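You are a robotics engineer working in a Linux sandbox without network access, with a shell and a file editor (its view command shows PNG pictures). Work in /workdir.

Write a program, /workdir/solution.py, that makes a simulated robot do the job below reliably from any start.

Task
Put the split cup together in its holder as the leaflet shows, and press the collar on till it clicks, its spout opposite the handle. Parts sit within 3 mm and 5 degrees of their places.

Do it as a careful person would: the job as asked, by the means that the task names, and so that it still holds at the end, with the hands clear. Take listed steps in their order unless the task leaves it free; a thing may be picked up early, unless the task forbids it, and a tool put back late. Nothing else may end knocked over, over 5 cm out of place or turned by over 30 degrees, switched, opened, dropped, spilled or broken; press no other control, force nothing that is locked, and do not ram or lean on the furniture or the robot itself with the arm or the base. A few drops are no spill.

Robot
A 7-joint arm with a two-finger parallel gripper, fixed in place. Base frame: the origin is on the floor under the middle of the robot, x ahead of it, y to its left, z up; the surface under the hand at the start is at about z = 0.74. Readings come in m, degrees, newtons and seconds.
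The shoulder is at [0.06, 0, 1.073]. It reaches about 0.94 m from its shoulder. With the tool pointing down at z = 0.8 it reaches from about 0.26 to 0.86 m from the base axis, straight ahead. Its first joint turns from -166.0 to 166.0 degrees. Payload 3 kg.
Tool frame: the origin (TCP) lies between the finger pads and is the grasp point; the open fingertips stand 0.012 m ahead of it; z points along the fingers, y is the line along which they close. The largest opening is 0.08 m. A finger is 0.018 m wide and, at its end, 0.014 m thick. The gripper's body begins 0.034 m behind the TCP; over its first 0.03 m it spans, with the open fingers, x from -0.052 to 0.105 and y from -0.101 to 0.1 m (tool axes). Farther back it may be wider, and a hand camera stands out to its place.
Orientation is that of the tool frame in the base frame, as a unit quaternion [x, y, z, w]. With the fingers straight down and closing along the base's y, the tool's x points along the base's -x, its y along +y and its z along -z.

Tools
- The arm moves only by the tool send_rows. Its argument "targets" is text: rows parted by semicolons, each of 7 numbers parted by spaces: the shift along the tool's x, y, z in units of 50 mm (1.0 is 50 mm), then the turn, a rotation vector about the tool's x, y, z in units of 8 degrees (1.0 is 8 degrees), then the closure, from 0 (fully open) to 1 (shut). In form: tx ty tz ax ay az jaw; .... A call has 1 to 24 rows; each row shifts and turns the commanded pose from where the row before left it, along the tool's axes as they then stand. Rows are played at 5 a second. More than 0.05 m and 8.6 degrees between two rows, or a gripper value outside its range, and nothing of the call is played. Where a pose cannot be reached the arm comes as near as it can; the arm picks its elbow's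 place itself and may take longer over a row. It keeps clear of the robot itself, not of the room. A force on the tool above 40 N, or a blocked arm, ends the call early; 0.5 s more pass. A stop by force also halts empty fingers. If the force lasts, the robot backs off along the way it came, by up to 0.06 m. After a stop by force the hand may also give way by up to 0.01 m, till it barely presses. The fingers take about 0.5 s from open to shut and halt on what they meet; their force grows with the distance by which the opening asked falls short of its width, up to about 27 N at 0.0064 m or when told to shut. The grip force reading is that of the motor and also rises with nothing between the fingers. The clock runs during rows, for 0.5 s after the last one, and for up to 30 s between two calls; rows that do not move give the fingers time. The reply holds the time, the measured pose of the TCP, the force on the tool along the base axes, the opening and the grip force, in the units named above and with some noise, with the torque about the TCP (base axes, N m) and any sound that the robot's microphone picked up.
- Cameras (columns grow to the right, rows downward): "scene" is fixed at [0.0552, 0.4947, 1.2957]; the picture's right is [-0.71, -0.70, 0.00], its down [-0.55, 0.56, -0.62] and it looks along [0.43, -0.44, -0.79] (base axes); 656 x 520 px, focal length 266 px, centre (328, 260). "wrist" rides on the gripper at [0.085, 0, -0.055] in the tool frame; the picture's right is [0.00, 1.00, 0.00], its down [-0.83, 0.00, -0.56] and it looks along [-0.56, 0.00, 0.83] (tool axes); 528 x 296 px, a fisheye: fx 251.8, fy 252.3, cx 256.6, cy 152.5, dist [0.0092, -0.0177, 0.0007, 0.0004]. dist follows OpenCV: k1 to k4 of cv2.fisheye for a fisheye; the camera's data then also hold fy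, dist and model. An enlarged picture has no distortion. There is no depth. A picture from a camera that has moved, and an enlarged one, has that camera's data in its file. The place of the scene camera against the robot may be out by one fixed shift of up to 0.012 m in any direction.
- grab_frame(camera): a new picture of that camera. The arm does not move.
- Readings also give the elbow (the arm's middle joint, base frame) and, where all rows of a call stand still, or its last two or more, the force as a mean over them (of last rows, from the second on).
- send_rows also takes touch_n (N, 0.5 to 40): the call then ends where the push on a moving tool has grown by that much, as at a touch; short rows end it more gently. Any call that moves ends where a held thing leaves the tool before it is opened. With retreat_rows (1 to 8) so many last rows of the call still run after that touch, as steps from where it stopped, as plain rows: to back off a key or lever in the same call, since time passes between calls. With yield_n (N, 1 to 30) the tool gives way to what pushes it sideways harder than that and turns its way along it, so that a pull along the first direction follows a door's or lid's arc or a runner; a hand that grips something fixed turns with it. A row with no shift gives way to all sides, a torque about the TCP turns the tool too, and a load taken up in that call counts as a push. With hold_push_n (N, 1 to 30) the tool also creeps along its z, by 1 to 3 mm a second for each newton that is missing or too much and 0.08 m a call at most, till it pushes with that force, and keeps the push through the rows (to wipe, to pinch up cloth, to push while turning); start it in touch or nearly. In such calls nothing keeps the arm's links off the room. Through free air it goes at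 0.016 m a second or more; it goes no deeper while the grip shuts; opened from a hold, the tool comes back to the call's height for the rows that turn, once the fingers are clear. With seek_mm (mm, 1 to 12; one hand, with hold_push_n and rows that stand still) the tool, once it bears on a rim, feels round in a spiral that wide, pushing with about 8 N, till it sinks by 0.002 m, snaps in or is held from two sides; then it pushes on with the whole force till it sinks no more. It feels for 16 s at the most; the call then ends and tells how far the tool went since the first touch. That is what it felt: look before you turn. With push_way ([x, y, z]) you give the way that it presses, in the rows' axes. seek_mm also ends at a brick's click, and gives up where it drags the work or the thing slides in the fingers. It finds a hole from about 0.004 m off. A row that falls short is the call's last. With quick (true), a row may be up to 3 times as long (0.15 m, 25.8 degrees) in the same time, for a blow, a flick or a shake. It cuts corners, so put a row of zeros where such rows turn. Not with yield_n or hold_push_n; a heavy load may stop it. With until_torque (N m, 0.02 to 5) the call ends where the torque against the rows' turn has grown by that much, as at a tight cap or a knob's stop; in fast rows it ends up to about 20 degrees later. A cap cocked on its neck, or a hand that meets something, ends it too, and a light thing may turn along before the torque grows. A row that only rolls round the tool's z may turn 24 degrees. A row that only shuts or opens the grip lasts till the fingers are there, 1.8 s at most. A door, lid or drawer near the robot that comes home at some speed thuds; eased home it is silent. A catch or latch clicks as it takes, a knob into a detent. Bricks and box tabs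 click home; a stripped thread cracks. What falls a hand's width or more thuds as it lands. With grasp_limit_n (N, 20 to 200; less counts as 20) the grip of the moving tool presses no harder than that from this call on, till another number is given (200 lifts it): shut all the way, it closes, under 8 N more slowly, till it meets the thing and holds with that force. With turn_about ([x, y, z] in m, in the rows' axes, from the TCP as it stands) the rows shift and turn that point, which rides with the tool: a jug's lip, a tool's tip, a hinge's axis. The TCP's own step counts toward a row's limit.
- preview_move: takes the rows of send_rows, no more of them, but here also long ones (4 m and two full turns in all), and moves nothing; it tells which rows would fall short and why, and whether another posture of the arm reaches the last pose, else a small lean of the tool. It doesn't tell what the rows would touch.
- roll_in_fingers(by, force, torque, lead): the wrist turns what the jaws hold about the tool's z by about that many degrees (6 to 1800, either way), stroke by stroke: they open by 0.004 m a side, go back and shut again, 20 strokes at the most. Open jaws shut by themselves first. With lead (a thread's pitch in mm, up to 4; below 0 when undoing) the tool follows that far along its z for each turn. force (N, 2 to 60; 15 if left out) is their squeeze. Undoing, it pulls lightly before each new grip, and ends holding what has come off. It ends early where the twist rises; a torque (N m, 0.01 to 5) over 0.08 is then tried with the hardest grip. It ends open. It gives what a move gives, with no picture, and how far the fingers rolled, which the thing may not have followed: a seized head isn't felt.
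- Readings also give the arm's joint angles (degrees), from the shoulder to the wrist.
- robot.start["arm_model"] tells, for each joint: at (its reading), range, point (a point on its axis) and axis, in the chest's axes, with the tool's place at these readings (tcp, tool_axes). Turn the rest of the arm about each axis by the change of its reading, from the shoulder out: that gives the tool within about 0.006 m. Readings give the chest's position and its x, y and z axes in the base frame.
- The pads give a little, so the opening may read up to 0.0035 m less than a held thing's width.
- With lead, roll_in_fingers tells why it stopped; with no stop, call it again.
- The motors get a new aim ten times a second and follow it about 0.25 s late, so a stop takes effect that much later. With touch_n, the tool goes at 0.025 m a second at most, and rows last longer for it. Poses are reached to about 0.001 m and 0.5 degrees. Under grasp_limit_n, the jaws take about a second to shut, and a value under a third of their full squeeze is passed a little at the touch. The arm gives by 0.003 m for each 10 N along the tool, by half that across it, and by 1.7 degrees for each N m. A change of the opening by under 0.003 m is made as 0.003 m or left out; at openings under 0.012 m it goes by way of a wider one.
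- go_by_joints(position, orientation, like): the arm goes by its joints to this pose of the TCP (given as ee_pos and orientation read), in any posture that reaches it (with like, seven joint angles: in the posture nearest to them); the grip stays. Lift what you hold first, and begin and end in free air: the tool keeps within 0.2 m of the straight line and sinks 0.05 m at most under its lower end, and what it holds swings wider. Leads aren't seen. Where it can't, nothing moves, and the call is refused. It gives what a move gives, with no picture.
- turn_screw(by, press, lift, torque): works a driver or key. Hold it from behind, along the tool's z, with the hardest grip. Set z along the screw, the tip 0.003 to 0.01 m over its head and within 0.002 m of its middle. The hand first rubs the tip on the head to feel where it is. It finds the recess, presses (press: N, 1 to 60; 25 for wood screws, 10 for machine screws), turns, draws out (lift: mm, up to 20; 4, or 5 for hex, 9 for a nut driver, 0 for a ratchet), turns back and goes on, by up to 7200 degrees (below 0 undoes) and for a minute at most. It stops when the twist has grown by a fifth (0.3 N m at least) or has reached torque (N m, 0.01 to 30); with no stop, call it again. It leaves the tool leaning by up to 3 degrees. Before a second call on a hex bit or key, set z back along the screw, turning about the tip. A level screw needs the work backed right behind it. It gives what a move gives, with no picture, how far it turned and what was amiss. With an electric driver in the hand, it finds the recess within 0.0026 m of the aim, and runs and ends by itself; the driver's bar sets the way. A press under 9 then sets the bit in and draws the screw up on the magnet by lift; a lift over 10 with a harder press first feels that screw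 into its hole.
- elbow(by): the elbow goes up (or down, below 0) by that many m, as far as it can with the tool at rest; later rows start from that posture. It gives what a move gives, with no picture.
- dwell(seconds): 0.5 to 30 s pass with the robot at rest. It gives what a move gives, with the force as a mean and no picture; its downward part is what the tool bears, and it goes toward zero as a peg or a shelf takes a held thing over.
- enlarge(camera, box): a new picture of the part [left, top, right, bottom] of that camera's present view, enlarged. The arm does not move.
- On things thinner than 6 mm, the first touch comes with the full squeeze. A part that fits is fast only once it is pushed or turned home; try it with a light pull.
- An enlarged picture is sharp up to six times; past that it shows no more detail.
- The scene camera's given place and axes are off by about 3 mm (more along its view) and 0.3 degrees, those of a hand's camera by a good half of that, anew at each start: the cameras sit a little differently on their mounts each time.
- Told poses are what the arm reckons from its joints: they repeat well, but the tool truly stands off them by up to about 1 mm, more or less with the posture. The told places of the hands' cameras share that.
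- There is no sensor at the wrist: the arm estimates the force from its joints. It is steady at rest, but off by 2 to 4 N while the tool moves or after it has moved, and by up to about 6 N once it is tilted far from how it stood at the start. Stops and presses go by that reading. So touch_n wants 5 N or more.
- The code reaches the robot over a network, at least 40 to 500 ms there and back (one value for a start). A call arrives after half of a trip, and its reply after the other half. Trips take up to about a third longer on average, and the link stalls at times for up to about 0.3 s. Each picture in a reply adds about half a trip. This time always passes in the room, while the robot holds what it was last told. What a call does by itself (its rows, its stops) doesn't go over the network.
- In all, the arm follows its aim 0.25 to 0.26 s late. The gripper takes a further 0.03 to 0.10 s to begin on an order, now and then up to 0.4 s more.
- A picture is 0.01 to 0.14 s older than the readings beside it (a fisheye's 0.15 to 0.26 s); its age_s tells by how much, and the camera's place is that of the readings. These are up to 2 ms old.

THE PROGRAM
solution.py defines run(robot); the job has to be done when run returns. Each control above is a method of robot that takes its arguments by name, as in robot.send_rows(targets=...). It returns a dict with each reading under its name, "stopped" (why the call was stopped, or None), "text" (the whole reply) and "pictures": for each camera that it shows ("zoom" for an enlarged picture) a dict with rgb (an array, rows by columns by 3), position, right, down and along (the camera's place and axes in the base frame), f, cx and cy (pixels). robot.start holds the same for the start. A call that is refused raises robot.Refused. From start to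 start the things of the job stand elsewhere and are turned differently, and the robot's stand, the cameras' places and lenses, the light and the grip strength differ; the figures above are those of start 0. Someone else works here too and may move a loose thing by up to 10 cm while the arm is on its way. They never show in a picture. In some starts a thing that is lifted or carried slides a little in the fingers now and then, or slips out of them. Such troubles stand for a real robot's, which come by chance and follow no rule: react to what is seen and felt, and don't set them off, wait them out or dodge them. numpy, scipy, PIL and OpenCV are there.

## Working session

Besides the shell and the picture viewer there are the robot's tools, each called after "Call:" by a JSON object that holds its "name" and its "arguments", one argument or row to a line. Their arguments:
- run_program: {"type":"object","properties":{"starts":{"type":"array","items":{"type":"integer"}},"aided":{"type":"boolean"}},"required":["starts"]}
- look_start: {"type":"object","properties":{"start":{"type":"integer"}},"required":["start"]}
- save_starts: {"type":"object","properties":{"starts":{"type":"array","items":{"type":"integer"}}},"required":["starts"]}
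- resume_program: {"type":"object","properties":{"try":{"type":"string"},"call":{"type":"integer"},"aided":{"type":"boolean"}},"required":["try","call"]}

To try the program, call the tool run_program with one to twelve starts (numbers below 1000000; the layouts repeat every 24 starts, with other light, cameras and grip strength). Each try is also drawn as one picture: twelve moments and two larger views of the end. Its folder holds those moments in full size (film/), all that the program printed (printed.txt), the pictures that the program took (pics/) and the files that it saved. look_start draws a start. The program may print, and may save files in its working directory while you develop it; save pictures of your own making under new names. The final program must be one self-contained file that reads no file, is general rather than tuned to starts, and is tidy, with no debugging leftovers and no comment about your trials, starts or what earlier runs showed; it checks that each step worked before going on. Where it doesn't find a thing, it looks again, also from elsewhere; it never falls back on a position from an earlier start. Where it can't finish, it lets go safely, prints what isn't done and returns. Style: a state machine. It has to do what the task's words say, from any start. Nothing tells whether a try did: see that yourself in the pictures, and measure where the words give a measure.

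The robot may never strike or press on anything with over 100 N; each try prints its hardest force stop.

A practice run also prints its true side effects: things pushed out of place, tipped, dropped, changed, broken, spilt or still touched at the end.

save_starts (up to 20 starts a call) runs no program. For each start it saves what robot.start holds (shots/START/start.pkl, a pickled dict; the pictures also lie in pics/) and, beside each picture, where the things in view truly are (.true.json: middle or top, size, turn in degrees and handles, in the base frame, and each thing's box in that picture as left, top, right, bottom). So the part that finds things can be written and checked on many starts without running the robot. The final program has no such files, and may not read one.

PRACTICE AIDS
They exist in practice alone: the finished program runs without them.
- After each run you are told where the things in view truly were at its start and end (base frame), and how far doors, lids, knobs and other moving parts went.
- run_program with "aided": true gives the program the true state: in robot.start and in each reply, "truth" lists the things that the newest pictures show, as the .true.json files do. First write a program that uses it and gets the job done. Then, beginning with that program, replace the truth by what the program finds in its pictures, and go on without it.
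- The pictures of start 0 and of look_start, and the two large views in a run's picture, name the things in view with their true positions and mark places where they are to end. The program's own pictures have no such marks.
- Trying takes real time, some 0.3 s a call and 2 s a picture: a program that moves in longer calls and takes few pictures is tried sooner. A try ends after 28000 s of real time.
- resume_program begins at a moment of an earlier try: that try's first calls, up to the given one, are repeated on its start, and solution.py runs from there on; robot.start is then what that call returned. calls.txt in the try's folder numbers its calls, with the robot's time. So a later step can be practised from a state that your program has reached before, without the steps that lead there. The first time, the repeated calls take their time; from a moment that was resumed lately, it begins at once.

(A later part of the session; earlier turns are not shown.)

```bash
cd /workdir && ls && ls dev runs && for d in runs/014_* runs/015_*; do echo "== $d"; grep -E 'SLID|LOST|STOP|MOVED|JAM|sank|press|OFF' $d/out.txt | grep -v settle | cut -c1-200; done
```

```text
dev
pics
runs
shots
solution.py
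start0
tmp
dev:
base.py
base7.py
e1.py
e2.py
e3.py
e4.py
e5.py
e6.py
e7.py
e8.py
geo.py
logs.py
mont.py

runs:
002_start1
004_start2
005_start0
006_start0
007_start0
008_start0
009_start0
010_start0
011_start1
011_start2
011_start3
012_start1
012_start4
012_start5
012_start6
012_start7
012_start8
013_start2
014_start10
014_start11
014_start12
014_start13
014_start14
014_start15
014_start16
014_start9
015_start17
015_start18
015_start19
015_start20
015_start21
015_start22
015_start23
== runs/014_start10
SLID lift short divider [-0.2 -0.6 11.3] tilt 1 h 58 w 0.002 t 95.8
    sank 30.7 [0.8, 0.4, 3.5]
    sank 7.2 [-0.7, -0.5, 2.2]
  press 1.4 [-3.1, -11.0, 26.0]
== runs/014_start11
    sank 30.5 [0.8, 0.6, 3.1]
    sank 7.3 [-0.9, 0.1, 5.8]
  press 1.2 [-5.5, -6.5, 23.3]
== runs/014_start12
    sank 30.1 [-1.1, -0.1, 0.8]
    sank 7.3 [-2.0, -1.9, 2.5]
  press 1.2 [-3.1, -10.3, 22.4]
== runs/014_start13
SLID grip handle [49.1 41.2  0.3] tilt 0 h 32 w 0.0 t 131.7
SLID lift handle [  0.4  -0.6 109.8] tilt 0 h 32 w 0.0 t 134.6
SLID above handle [ 97.9 129.9  -0.9] tilt 0 h 32 w 0.0 t 136.9
    sank 39.1 [-1.5, -0.6, 0.3]
    sank 6.8 [-0.4, -0.1, 0.8]
  press 1.3 [-3.1, -9.7, 21.1]
== runs/014_start14
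    sank 30.0 [-0.3, -2.6, -1.7]
    sank 6.6 [-1.4, -0.6, -0.4]
  press 1.5 [-8.1, -5.2, 21.0]
== runs/014_start15
SLID lift long divider [-0.4  0.1 17.9] tilt 0 h 58 w 0.0017 t 23.7
SLID lift short divider [ 0.2 -0.  10.2] tilt 0 h 58 w 0.0023 t 80.6
SLID above short divider [-0.1  0.6  4.7] tilt 0 h 58 w 0.0021 t 82.9
    sank 28.9 [-0.3, -0.5, 0.5]
STOP 158.6 stopped in row 4: the held thing left the tool; the commanded pose is now the measured one
LOST collar at [0.6337 0.1778 0.795 ] w 0.0 [([0.68, 0.2, 0.752], -39.0, 0, [0.74, 0.764])]
  press 0.4 [-8.2, -7.7, 31.7]
== runs/014_start16
    sank 29.3 [0.8, -0.4, 1.5]
SLID grip collar [ 0.1 -0.1 -2. ] tilt 2 h 30 w 0.0035 t 193.8
    sank 7.8 [0.7, -1.2, 1.3]
  press 1.4 [-7.7, 1.5, 20.9]
== runs/014_start9
    sank 31.2 [-0.1, 1.8, -1.3]
    sank 6.8 [0.7, 1.5, 0.1]
  press 1.2 [-8.4, -3.9, 21.9]
== runs/015_start17
    sank 29.7 [0.7, -0.4, 0.6]
    sank 7.2 [0.0, -1.1, 1.3]
  press 1.4 [-3.4, -4.8, 24.0]
== runs/015_start18
    sank 30.0 [0.4, -0.9, -0.2]
    sank 7.1 [0.4, -0.9, 3.4]
  press 1.6 [-7.0, -5.0, 21.8]
== runs/015_start19
    sank 30.1 [0.3, 0.8, 2.9]
    sank 7.4 [-0.5, 0.1, 1.7]
  press 1.3 [-4.9, -6.3, 20.8]
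== runs/015_start20
    sank -0.2 [1.4, -1.8, -0.8]
    sank 6.4 [0.3, -3.1, 0.6]
  press 1.3 [-1.6, -12.7, 22.4]
== runs/015_start21
    sank 30.2 [2.7, -1.6, 2.5]
    sank 7.6 [1.9, 0.0, 1.1]
  press 1.2 [-2.3, -4.9, 21.3]
== runs/015_start22
SLID lift medium divider [ 0.9 -0.1 15.8] tilt 1 h 58 w 0.0018 t 54.9
STOP 57.0 stopped in row 4: the held thing left the tool; the commanded pose is now the measured one
LOST medium divider at [0.4488 0.3729 0.8845] w 0.0 [([0.437, 0.347, 0.756], -78.0, 75, [0.739, 0.773])]
SLID lift medium divider [ 0.4  0.1 15.4] tilt 1 h 58 w 0.0023 t 75.7
    sank 29.2 [-0.4, -1.5, -0.9]
SLID lift collar [ 0.3 -0.3  5.2] tilt 1 h 28 w 0.0032 t 197.3
    sank 6.4 [0.4, 0.9, 0.8]
  press 1.4 [-5.7, -4.6, 20.9]
== runs/015_start23
    sank 30.6 [-0.6, 1.9, 2.7]
SLID above collar [-1.9 -0.7 -0. ] tilt 0 h 26 w 0.0034 t 180.5
    sank 6.8 [-0.4, 0.7, 0.6]
  press 1.4 [-3.3, -5.6, 25.5]
```

```bash
cd /workdir && cat dev/e7.py && cat dev/logs.py dev/geo.py dev/mont.py
```

```text
import numpy as np, cv2, pickle
from scipy.spatial.transform import Rotation as Rot
Z=np.array([0,0,1.]); SH=np.array([0.06,0,1.073]); R0=np.diag([-1.,1,-1])
def ax(yaw):
    a=np.radians(yaw); return np.array([np.cos(a),np.sin(a),0]),np.array([-np.sin(a),np.cos(a),0])
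def wrap(a,c=0,per=360): return (a-c+per/2)%per-per/2+c
def azim(p): return np.degrees(np.arctan2(p[1],p[0]-0.06))
def rad(p): return np.hypot(p[1],p[0]-0.06)
def Rz(a): return Rot.from_euler('z',a,degrees=True).as_matrix()
def pose(p,R):
    T=np.eye(4); T[:3,:3]=R; T[:3,3]=p; return T
def down(p,yaw): return pose(p,Rz(yaw)@R0)
def shift(T,d):
    T=T.copy(); T[:3,3]+=d; return T
def project(c,P):
    d=np.asarray(P,float)-c['position']
    x=d@c['right'];y=d@c['down'];z=d@c['along']
    r=np.hypot(x,y)+1e-12; th=np.arctan2(r,z); k=c['dist']; t2=th*th
    td=th*(1+t2*(k[0]+t2*(k[1]+t2*(k[2]+t2*k[3]))))
    return np.stack([c['cx']+c['f']*td*x/r,c['cy']+c['fy']*td*y/r],-1)
def slack(T):
    z=T[:3,2]; w=T[:3,3]-0.2104*z-SH; h=w@z
    return 0.7193-np.hypot(h,np.linalg.norm(w-h*z)-0.088)
def leaned(T,pivot=None,m=0.005):
    pivot=T[:3,3] if pivot is None else pivot
    _,t=ax(azim(T[:3,3]))
    for a in np.arange(0,40,0.25):
        L=Rot.from_rotvec(-t*np.radians(a)).as_matrix(); U=pose(pivot+L@(T[:3,3]-pivot),L@T[:3,:3])
        if slack(U)>=m: break
    return U
def split(T):
    z=-T[:3,2]; v=np.cross(Z,z); n=np.linalg.norm(v); tilt=v/max(n,1e-12)*np.arctan2(n,z[2])
    R=Rot.from_rotvec(-tilt).as_matrix()@T[:3,:3]
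    return wrap(np.degrees(np.arctan2(-R[1,0],-R[0,0])),azim(T[:3,3])+45),tilt
class Lost(Exception): pass
class Arm:
    def __init__(s,robot):
        s.r=robot; s.jaw=0.0; s.take(robot.start); s.log=[]; s.aim=s.T.copy(); s.n=0
        s.cams={k:dict(v) for k,v in robot.start['pictures'].items()}
    def take(s,rep):
        s.rep=rep; s.p=np.array(rep['ee_pos']); s.R=Rot.from_quat(rep['orientation']).as_matrix(); s.T=pose(s.p,s.R)
        if 'heard' in rep: print('HEARD',rep['heard'],rep['time'])
    def play(s,poses,**k):
        for i in range(0,len(poses),24):
            rows=[];A=s.aim
            for B in poses[i:i+24]:
                D=np.linalg.inv(A)@B; rows.append(list(D[:3,3]/0.05)+list(Rot.from_matrix(D[:3,:3]).as_rotvec(degrees=True)/8)+[s.jaw]); A=B
            s.take(s.r.send_rows(targets='; '.join(' '.join('%.5f'%v for v in r) for r in rows),**k)); s.n+=1
            if s.rep['stopped']:
                if 'as much as was asked' not in s.rep['stopped']: print('STOP',s.rep['time'],s.rep['stopped']); s.aim=s.T.copy()
                else: s.aim=pose(s.p,A[:3,:3])
                return True
            s.aim=A
        return False
    def go(s,T,step=0.03,width=None,still=1,free=True,**k):
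        if width is not None: s.jaw=1-width/0.08
        T=leaned(T); (y0,t0),(y1,t1)=split(s.aim),split(T); p0,p1=s.aim[:3,3],T[:3,3]
        n=max(1,int(np.ceil(np.linalg.norm(p1-p0)/step)),int(np.ceil((abs(y1-y0)+np.degrees(np.linalg.norm(t1-t0)))/7)))
        poses=[pose(p0+(p1-p0)*t,Rot.from_rotvec(t0+(t1-t0)*t).as_matrix()@Rz(y0+(y1-y0)*t)@R0) for t in np.arange(1,n+1)/n]
        st=s.play(poses+[poses[-1]]*still,**k)
        if st and 'as much as was asked' not in s.rep['stopped']: raise Lost()
        if not st and free and np.linalg.norm(s.p-p1)>0.0015:
            if np.linalg.norm(s.p-p1)>0.003: print('OFF',np.round(p1,3),np.round((s.p-p1)*1000,1),s.rep['joint angles'],s.rep['contact_force'])
            else: s.aim[:3,3]=s.p
        j=s.rep['joint angles']
        return st
    def settle(s,T,pivot):
        loc=np.linalg.inv(T)@np.r_[pivot,1]; s.go(T); out=[]
        for i in range(3):
            e=pivot-(s.T@loc)[:3]; out.append(np.round(e[:2]*1000,2).tolist())
            if np.hypot(*e[:2])<0.0002 or i==2: break
            s.aim[:3,3]=T[:3,3]-e; s.go(T,free=False)
        print('    settle',out,'rot',np.round(Rot.from_matrix(s.R@T[:3,:3].T).as_rotvec(degrees=True),2))
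    def up(s,z,**k): return s.go(shift(s.aim,(z-s.aim[2,3])*Z),**k)
    def grip(s,width):
        s.jaw=1-width/0.08; s.play([s.aim]*2); return s.rep['width']
    def note(s,r,cam,tag):
        s.n+=1
        s.log.append(dict(n=s.n,cam=cam,tag=tag,p=s.p.copy(),R=s.R.copy(),width=s.rep['width'],truth=r.get('truth'),time=s.rep['time'])); return r.get('truth')
    def grab(s,tag,cam='wrist'): return s.note(s.r.grab_frame(camera=cam),cam,tag)
    def zoom(s,tag,pts):
        c=dict(s.cams['wrist']); st=s.r.start; p0=np.array(st['ee_pos']); R0=Rot.from_quat(st['orientation']).as_matrix()
        uv=project(c,p0+(np.array(pts)-s.p)@s.R@R0.T)
        lo=np.clip(uv.min(0),0,[500,270]); hi=np.clip(uv.max(0),lo+20,[528,296])
        return s.note(s.r.enlarge(camera='wrist',box=[int(lo[0]),int(lo[1]),int(hi[0]),int(hi[1])]),'zoom',tag)
def cyl(c,r,z0,z1):
    a=np.linspace(0,2*np.pi,16); return [[c[0]+r*np.cos(t),c[1]+r*np.sin(t),z] for t in a for z in (z0,z1)]
def find(T,name,near=None):
    L=[t for t in T if name in t['name']]
    if near is not None: L.sort(key=lambda t:np.linalg.norm(np.array(t['centre'])-near))
    return L
def inhand(a,T,name,tag,ref=None):
    L=find(T,name,a.p)
    if not L: print('   ',tag,name,'not in truth'); return ref
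    t=L[0]; v=a.R.T@(np.array(t['centre'])-a.p)
    if ref is not None and np.linalg.norm(v-ref)>0.002: print('SLID',tag,name,np.round((v-ref)*1000,1),'tilt',t['tilt'],'h',round(1000*(t['foot_top_z'][1]-t['foot_top_z'][0])),'w',a.rep['width'],'t',a.rep['time'])
    return v
def okyaw(yaw,p): return -97<wrap(yaw-azim(p),45)<178
def lost(a,name):
    a.r.dwell(seconds=1); a.n+=1
    T=a.grab('lost')+a.grab('lost','scene'); print('LOST',name,'at',a.p,'w',a.rep['width'],[(t['centre'],t['yaw'],t['tilt'],t['foot_top_z']) for t in find(T,name,a.p)[:1]])
    a.grip(0.012); a.up(0.93); a.grab('lost'); a.grip(0.03)
def run(robot):
    a=Arm(robot)
    try: job(a)
    finally: pickle.dump(a.log,open('log.pkl','wb'))
def job(a):
    T=a.r.start['truth']
    g=np.mean([t['centre'] for t in find(T,'collar')+find(T,'divider')+find(T,'handle')],0)
    for i in range(2):
        e,_=ax(azim(g)); p=g-0.14*e; p[2]=1.02
        a.go(down(p,azim(g)),width=0.08); T=a.grab('survey')
        if find(T,'cup body'): g=np.array(find(T,'cup body')[0]['centre'])
    T=T+a.grab('scene','scene')+a.r.start['truth']
    cup=find(T,'cup body')[0]; cy=cup['yaw']; ex,ey=ax(cy); c=np.array(cup['centre'])-0.0045*ex; c[2]=0.808
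    seen={}
    for t in T: seen.setdefault((t['name'],tuple(t['centre'])),t)
    T=list(seen.values())
    print('LAYOUT',[(t['name'],t['centre'][:2],t['yaw'],float(round(rad(t['centre']),3))) for t in T if any(k in t['name'] for k in('cup','long','collar','handle','block'))])
    for d in (0,90,180):
        e,_=ax(cy+d); a.go(down(c+0.085*Z-0.02*ax(azim(c))[0],cy+d)); a.zoom('cup',cyl(c,0.075,0.76,0.81))
    divs=find(T,'long div')+find(T,'medium div')+find(T,'short div')
    for d,off in zip(divs,(0,0.017,-0.017,0.034,-0.034)):
      try:
        name=d['name']
        for k in range(3):
            p=np.array(d['centre']); p[2]=0.804-0.010
            yaw=wrap(d['yaw'],azim(p)+65,180)
            a.go(down(p+0.085*Z,yaw),width=0.016); T2=a.zoom('hover '+name,cyl(p,0.065,0.746,0.804))
            d2=find(T2,name,np.array(d['centre']))
            if not d2 or np.linalg.norm(np.array(d2[0]['centre'])-d['centre'])<0.003: break
            print('MOVED',name,d['centre'],d['yaw'],d2[0]['centre'],d2[0]['yaw']); d=d2[0]
        G=leaned(down(p,yaw)); a.go(shift(G,0.028*Z)); a.go(G,step=0.01,touch_n=10); a.grip(0)
        box=lambda:[a.p+a.R@np.array(v) for v in [(0.056,0.01,0.05),(0.056,-0.01,0.05),(-0.055,0.03,-0.012),(-0.055,-0.03,-0.012),(0.056,0.015,-0.012),(0.056,-0.015,-0.012)]]
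        v=inhand(a,a.zoom('grip '+name,box()),name,'grip')
        a.go(shift(G,0.025*Z),step=0.01,still=0); a.up(0.885); v=inhand(a,a.zoom('lift '+name,box()),name,'lift',v)
        q=c+off*ey
        a.go(leaned(down(q+0.075*Z,cy+180),q+0.025*Z)); v=inhand(a,a.zoom('above '+name,box()),name,'above',v); a.zoom('abovecup '+name,cyl(c,0.065,0.76,0.81))
        Q=down(q,cy+180); Q=shift(Q,-Q[:3,:3]@(v*[1,0,1]+[0,0,0.029])); Q=leaned(Q,q-0.003*Z)
        a.settle(shift(Q,0.003*Z),q+0.003*Z)
        if a.go(shift(Q,Q[:3,2]*0.028),step=0.004,touch_n=10): print('JAM',name,round((Q[2,3]-a.p[2])*1000,1),np.degrees(np.linalg.norm(split(Q)[1])))
        a.grip(0.016); a.up(0.885); t=find(a.zoom('done '+name,cyl(c,0.065,0.76,0.81)),name,q); print('    done',t and (t[0]['centre'],t[0]['tilt']))
      except Lost: lost(a,name)
    for name in ('handle','collar'):
      try:
        d=find(T,name)[0]
        for kk in range(2):
          for k in range(3):
            p=np.array(d['centre']); e,_=ax(azim(p)); v=p-0.05*e; v[2]=0.92
            a.up(0.92,still=0); a.go(down(v,azim(p)),width=0.08); T2=a.grab('look '+name); a.zoom('look '+name,cyl(p,0.085 if name=='collar' else 0.04,0.74,0.77))
            d2=find(T2,name)
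            if not d2 or np.linalg.norm(np.array(d2[0]['centre'])-d['centre'])<0.003: break
            print('MOVED',name,d['centre'],d['yaw'],d2[0]['centre'],d2[0]['yaw']); d=d2[0]
          hx,hy=ax(d['yaw']); best=[]
          if name=='handle':
            for f in (0,180):
                g=p-0.002*hx; g[2]=0.770; e,_=ax(d['yaw']+f)
                best.append((okyaw(d['yaw']+f,g)+min(0.1,np.linalg.norm((g-0.085*e-c)[:2]))+f/1e4,f,np.array([0.0545+0.0227-0.002,0]),g))
          else:
            k0=p+0.0042*hx
            for an in range(-140,141,10):
                for f in (an+90,an-90):
                    g=k0+0.055*ax(d['yaw']+an)[0]; g[2]=0.7655; e,e2=ax(d['yaw']+f); q=c+0.055*ax(cy+an)[0]
                    clear=min(np.linalg.norm((g+w-c-u*ex)[:2])-r for w in (-0.085*e,0.08*e2,-0.08*e2,0*e) for u,r in ((0,0.075),(0.08,0.04)))
                    best.append((okyaw(d['yaw']+f,g)+okyaw(cy+f,q)+10*min(0.02,clear)-10*max(0,rad(g)-0.77)-10*max(0,rad(q)-0.77)-0.3*rad(g),f,0.055*ax(an)[0][:2],g))
          _,f,o,g=max(best,key=lambda b:b[0])
          if name=='handle':
            e,e2=ax(d['yaw']+f)
            if min(np.linalg.norm((g+w-c)[:2]) for w in (-0.085*e,0.08*e2,-0.08*e2,0*e))<0.09: g[2]=0.7765
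          print('  grasp',name,f,np.round(o,3),np.round(g,3))
          G=leaned(down(g,d['yaw']+f))
          a.go(shift(G,(0.92-g[2])*Z),width=0.04 if name=='handle' else 0.018); a.up(0.83)
          T2=a.zoom('hover '+name,cyl(p,0.085 if name=='collar' else 0.04,0.74,0.77))+a.grab('hover '+name); d2=find(T2,name)
          if d2 and np.linalg.norm(np.array(d2[0]['centre'])-d['centre'])>0.003: print('MOVED late',name,d['centre'],d['yaw'],d2[0]['centre'],d2[0]['yaw']); d=d2[0]
          else: break
        a.go(G,step=0.01,touch_n=10); a.grip(0); rel=a.R.T@(p-a.p)
        box=lambda: cyl(a.p+a.R@rel,0.07 if name=='collar' else 0.035,a.p[2]-0.03,a.p[2]+0.002)
        v0=inhand(a,a.zoom('grip '+name,box()),name,'grip',rel)
        a.go(shift(G,0.03*Z),step=0.01,still=0); a.up(0.88); v=inhand(a,a.zoom('lift '+name,box()),name,'lift',v0)
        q=c+o[0]*ex+o[1]*ey; q[2]=(0.797 if name=='handle' else 0.808)+g[2]-0.74
        a.go(down([q[0],q[1],0.88],cy+f)); a.zoom('highcup '+name,cyl(c,0.065,0.76,0.81)); v=inhand(a,a.zoom('above '+name,box()),name,'above',v)
        Q=down(q,cy+f)
        if np.linalg.norm(v-v0)>0.002: Q=shift(Q,-Q[:3,:3]@(v-v0))
        piv=c+0.056*ex-0.011*Z if name=='handle' else c
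        Q=leaned(Q,piv)
        a.settle(shift(Q,0.004*Z),piv+0.004*Z)
        a.go(shift(Q,0.04*Q[:3,2]),step=0.004,touch_n=8); print('    sank',round((Q[2,3]-a.p[2])*1000,1),a.rep['contact_force'])
        a.grip(0.035 if name=='handle' else 0.016); a.up(0.88); t=find(a.zoom('done '+name,cyl(c,0.1,0.76,0.82)),name); print('    done',t and (t[0]['centre'],t[0]['tilt']))
      except Lost: lost(a,name)
    y=azim(c)
    a.go(down(c+0.075*Z,y),width=0.066); a.zoom('set collar',cyl(c,0.085,0.78,0.825)); P=leaned(down(c+0.017*Z,y),c+0.005*Z); a.go(shift(P,0.018*Z))
    a.go(shift(P,-0.015*Z),step=0.003,touch_n=6); z0=a.p[2]
    for dz in (0.008,0.003,0.002,0.002,0.002):
        try: a.go(shift(a.aim,-dz*Z),step=0.002,free=False)
        except Lost: break
        if 'heard' in a.rep: break
    print('  press',round((z0-a.p[2])*1000,1),a.rep['contact_force'])
    a.up(0.89); a.zoom('end',cyl(c,0.1,0.78,0.825))
_run=run
def run(robot):
    import io,contextlib
    b=io.StringIO()
    try:
        with contextlib.redirect_stdout(b): _run(robot)
    finally: open('out.txt','w').write(b.getvalue())
import sys,pickle,json,glob,cv2,numpy as np
sys.path.insert(0,'/workdir/dev')
from mont import mont
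def pic(run,e):
    f=f"{run}/pics/{e['n']:03d}_{e['cam']}"
    c=json.load(open(f+'.json'))
    for k in ('position','right','down','along','dist'):
        if k in c: c[k]=np.array(c[k])
    c['rgb']=cv2.imread(f+'.png')[:,:,::-1].copy()
    return c
def load(run):
    L=pickle.load(open(run+'/log.pkl','rb'))
    files=sorted(glob.glob(run+'/pics/*.png'),key=lambda f:int(f.split('/')[-1].split('_')[0]))
    files=[f for f in files if not f.split('/')[-1].startswith('000')]
    if len(files)==len(L):
        for e,f in zip(L,files): e['n']=int(f.split('/')[-1].split('_')[0])
    else: print('count mismatch',run,len(files),len(L))
    return L
if __name__=='__main__':
    ims=[]
    for spec in sys.argv[3:]:
        run,tags=spec.split(':'); L=load(run)
        for tag in tags.split(','):
            k=0
            if '#' in tag: tag,k=tag.split('#'); k=int(k)
            e=[e for e in L if e['tag'].startswith(tag)][k]
            im=pic(run,e)['rgb']; cv2.putText(im,f"{run[-7:]} {e['tag']}",(4,18),0,0.6,(255,0,0),2); ims.append(im)
    mont(ims,int(sys.argv[1]),int(sys.argv[2]))
import numpy as np, cv2
def project(c,P):
    d=np.asarray(P,float)-c['position']
    x=d@c['right'];y=d@c['down'];z=d@c['along']
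    if c.get('model')=='fisheye':
        r=np.hypot(x,y)+1e-12; th=np.arctan2(r,z); k=c['dist']; t2=th*th
        td=th*(1+t2*(k[0]+t2*(k[1]+t2*(k[2]+t2*k[3]))))
        return np.stack([c['cx']+c['f']*td*x/r,c['cy']+c['fy']*td*y/r],-1)
    return np.stack([c['cx']+c['f']*x/z,c['cy']+c['f']*y/z],-1)
def rect(c,o,ex,ey,lim,s=10,grid=5):
    """plane through o with axes ex,ey; lim=(x0,x1,y0,y1) mm; s px/mm; y up"""
    xs=np.arange(lim[0]*s,lim[1]*s)/s; ys=np.arange(lim[3]*s,lim[2]*s,-1)/s
    X,Y=np.meshgrid(xs,ys)
    P=np.asarray(o)+X[...,None]*np.asarray(ex)/1000+Y[...,None]*np.asarray(ey)/1000
    uv=project(c,P).astype(np.float32)-0.5
    im=cv2.remap(c['rgb'],uv[...,0],uv[...,1],cv2.INTER_CUBIC)
    if grid:
        ov=im.copy()
        for x in range(int(np.ceil(lim[0]/grid))*grid,int(lim[1]),grid):
            u=int(round((x-lim[0])*s)); cv2.line(ov,(u,0),(u,im.shape[0]),(0,255,255),1); cv2.putText(im,str(x),(u+2,12),0,0.35,(255,255,0));cv2.putText(ov,str(x),(u+2,12),0,0.35,(255,255,0))
        for y in range(int(np.ceil(lim[2]/grid))*grid,int(lim[3]),grid):
            v=int(round((lim[3]-y)*s)); cv2.line(ov,(0,v),(im.shape[1],v),(0,255,255),1); cv2.putText(im,str(y),(2,v-2),0,0.35,(255,255,0));cv2.putText(ov,str(y),(2,v-2),0,0.35,(255,255,0))
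        im=cv2.addWeighted(im,0.7,ov,0.3,0)
    return im
def ax(yaw):
    a=np.radians(yaw); return np.array([np.cos(a),np.sin(a),0]),np.array([-np.sin(a),np.cos(a),0])
import sys,pickle,cv2,numpy as np
def mont(ims,cols=3,size=None,out='tmp/a.png'):
    if size: ims=[cv2.resize(i,None,fx=size/max(i.shape[:2]),fy=size/max(i.shape[:2]),interpolation=cv2.INTER_CUBIC if size>max(i.shape[:2]) else cv2.INTER_AREA) for i in ims]
    h=max(i.shape[0] for i in ims);w=max(i.shape[1] for i in ims)
    ims=[np.pad(i,((0,h-i.shape[0]),(0,w-i.shape[1]),(0,0))) for i in ims]
    while len(ims)%cols: ims.append(np.zeros_like(ims[0]))
    cv2.imwrite('/workdir/'+out,np.vstack([np.hstack(ims[i:i+cols]) for i in range(0,len(ims),cols)])[:,:,::-1])
if __name__=='__main__':
    L=pickle.load(open(sys.argv[1]+'/log.pkl','rb'))
    idx=eval(sys.argv[2]); ims=[]
    for i in idx:
        im=L[i]['rgb'].copy(); cv2.putText(im,f"{i} {L[i].get('tag','')}",(4,18),0,0.6,(255,0,0),2); ims.append(im)
    mont(ims,int(sys.argv[3]),int(sys.argv[4]) if len(sys.argv)>4 else None)
```

```bash
cd /workdir && python3 dev/logs.py 2 900 "runs/014_start9:survey#0,survey#1" "runs/014_start12:survey#0,survey#1" && cp tmp/a.png tmp/b.png && python3 dev/logs.py 4 480 "runs/014_start9:cup#0,cup#1,cup#2,hover long,grip long,lift long,above long,abovecup long,done long,above short#1,abovecup short#1,done short#1"
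```

```text
(no output)
```

View /workdir/tmp/b.png

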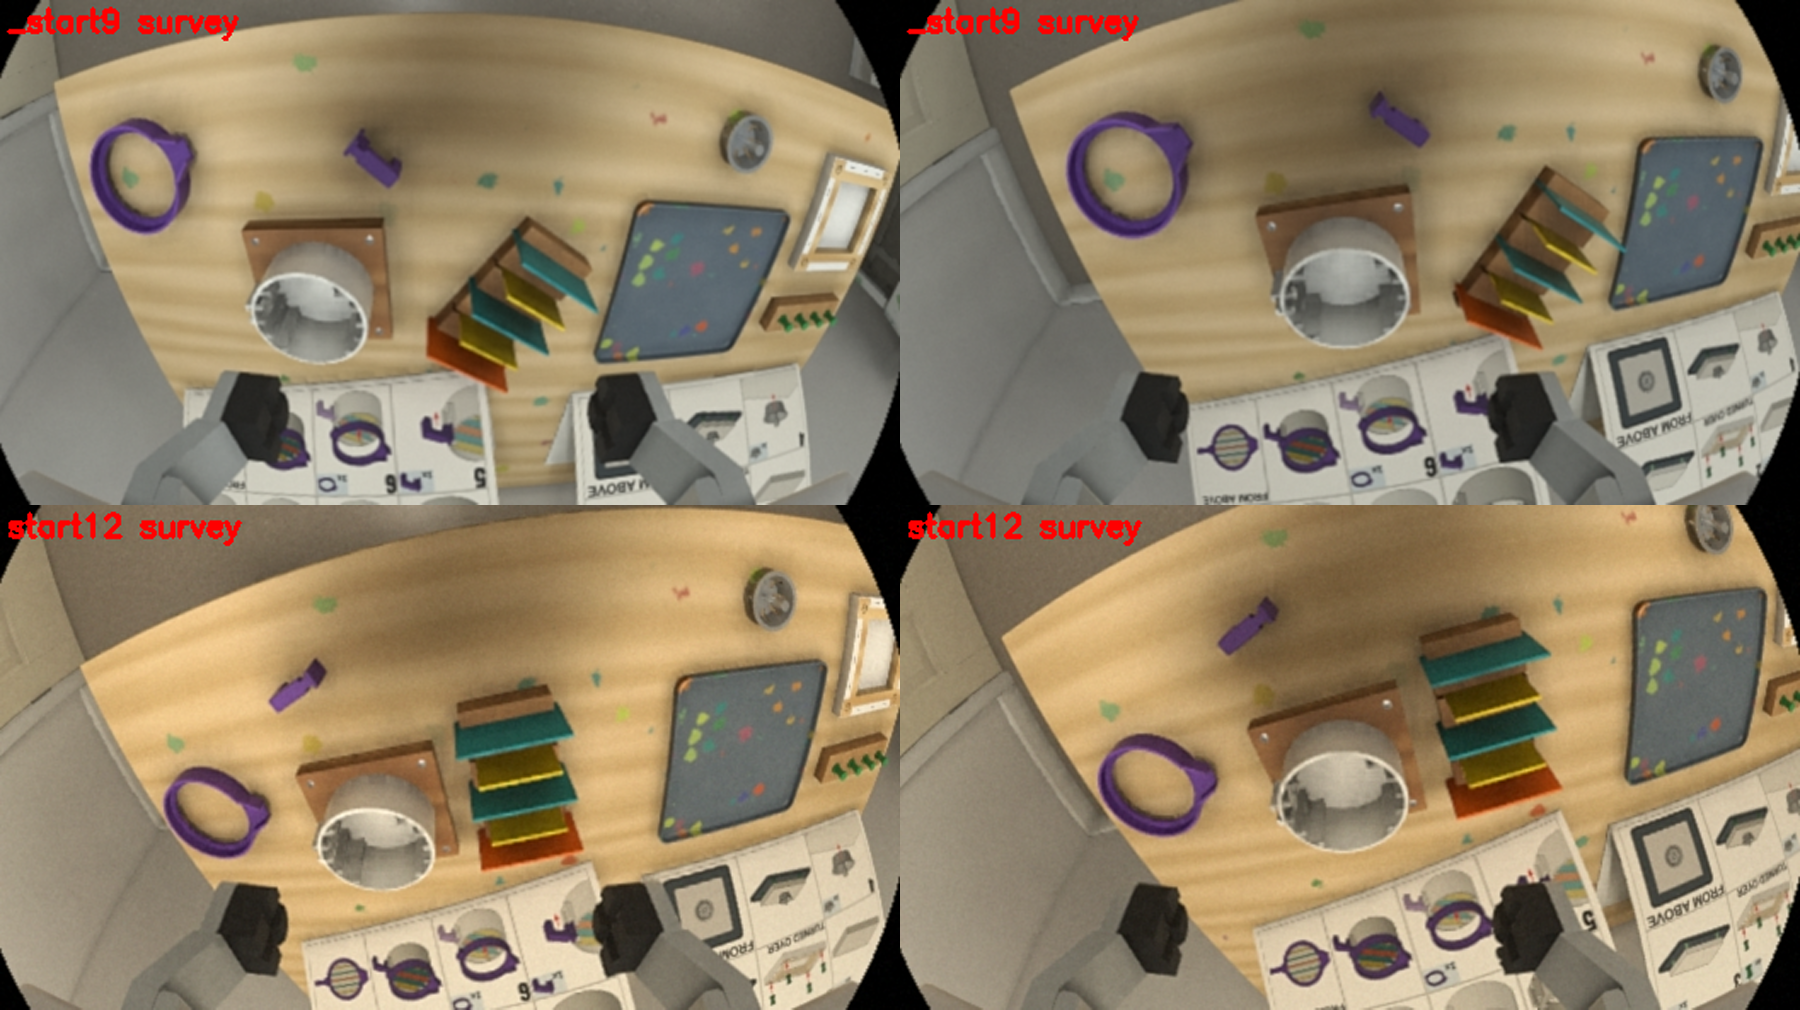

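View /workdir/tmp/a.png

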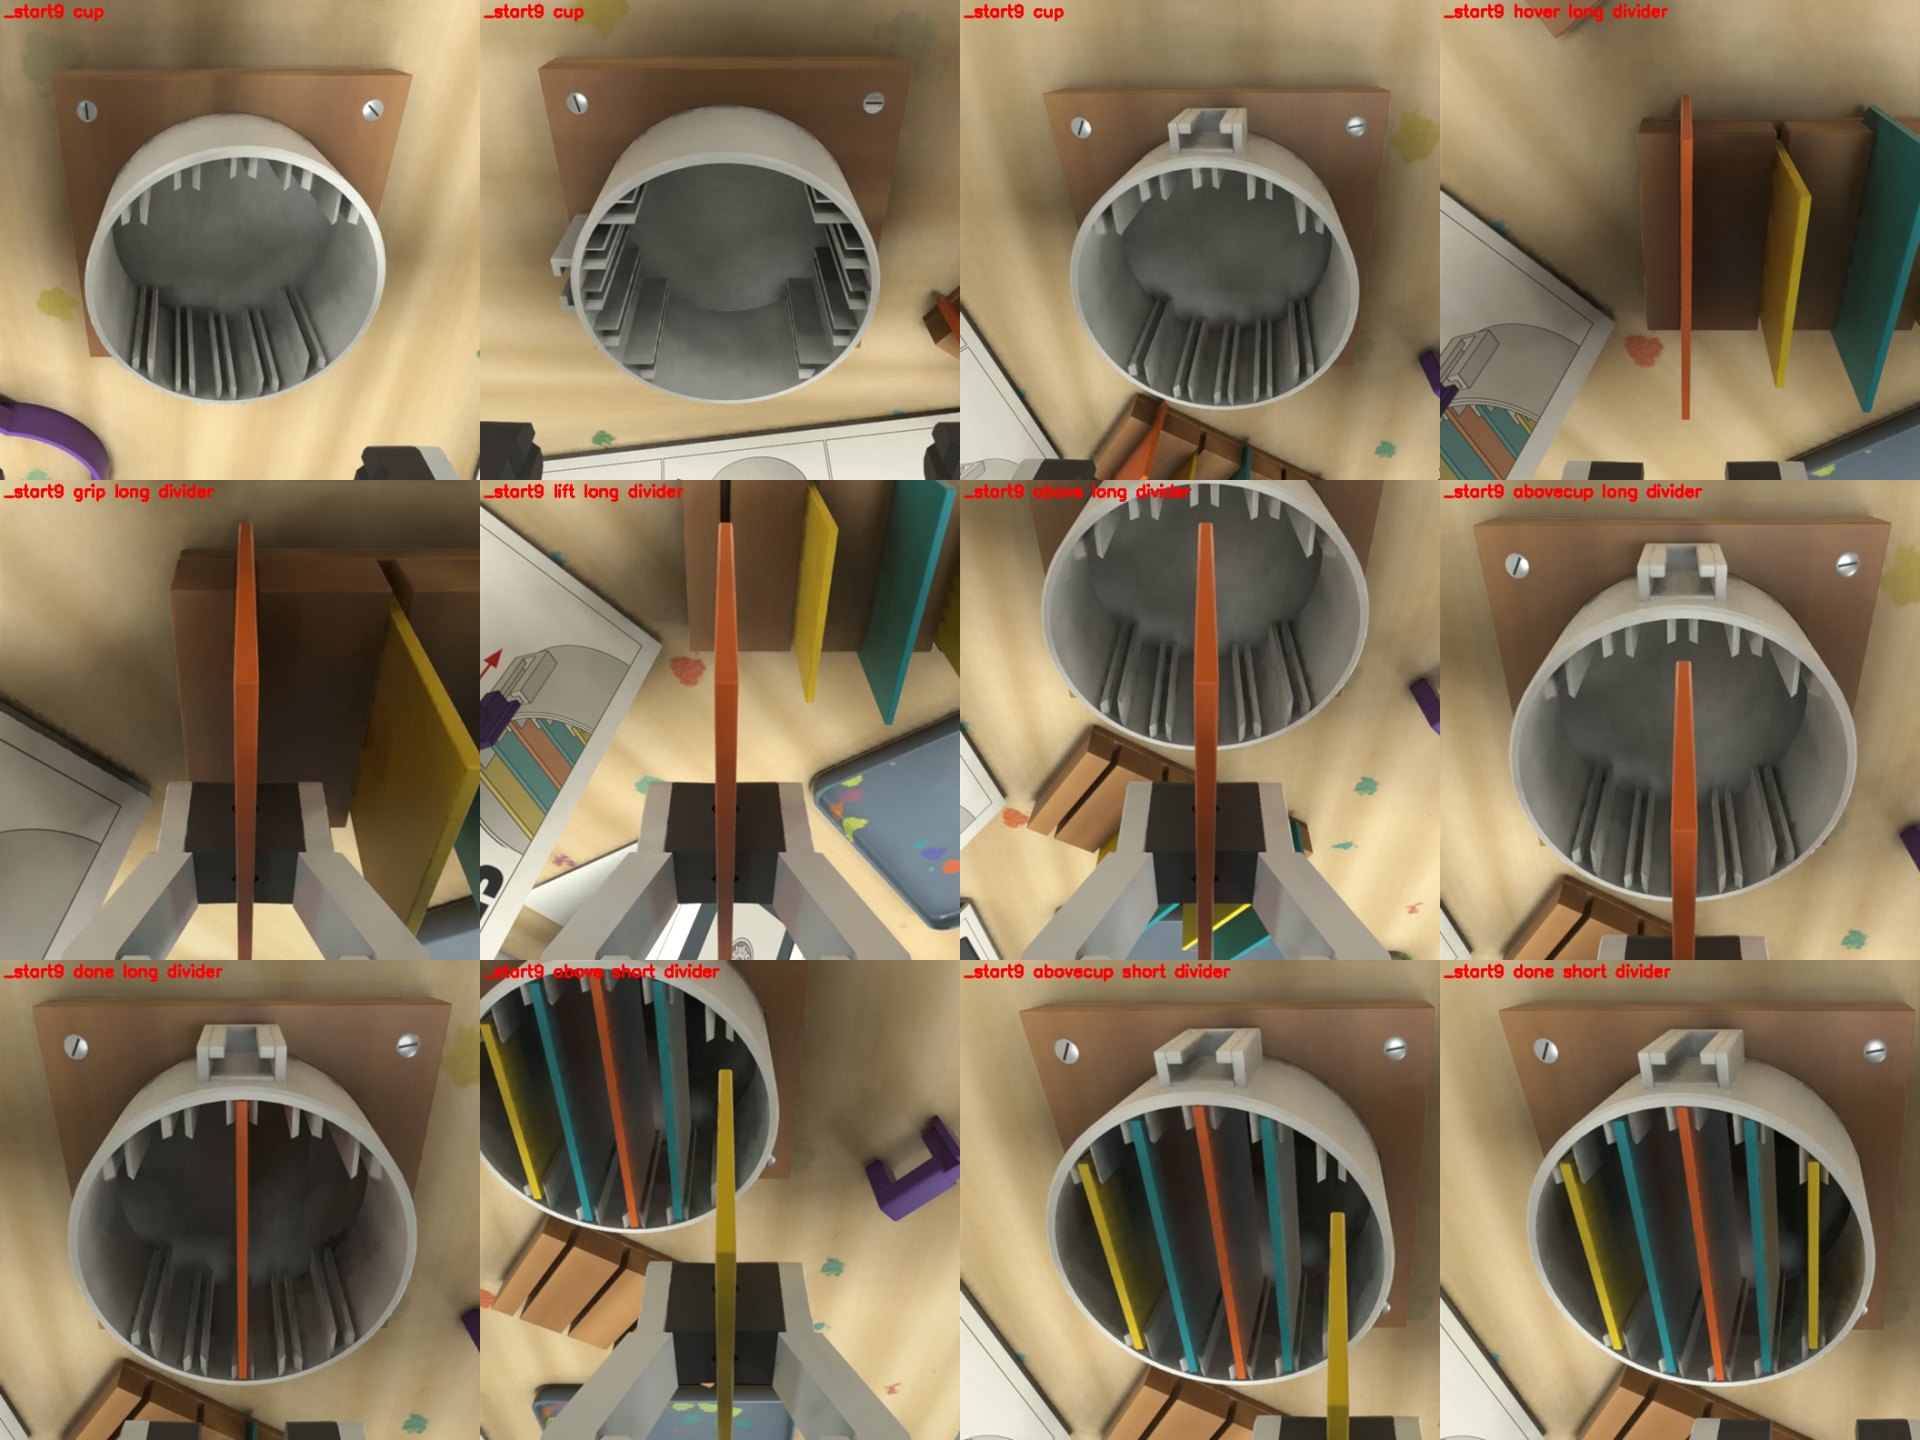

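```bash
cd /workdir && python3 dev/logs.py 5 390 "runs/014_start9:look handle#1,hover handle,grip handle,lift handle,highcup handle,above handle,done handle,look collar#1,hover collar,grip collar,lift collar,highcup collar,above collar,set collar,end" "runs/014_start12:hover handle,lift handle,highcup handle,lift collar,highcup collar"
```

```text
(no output)
```

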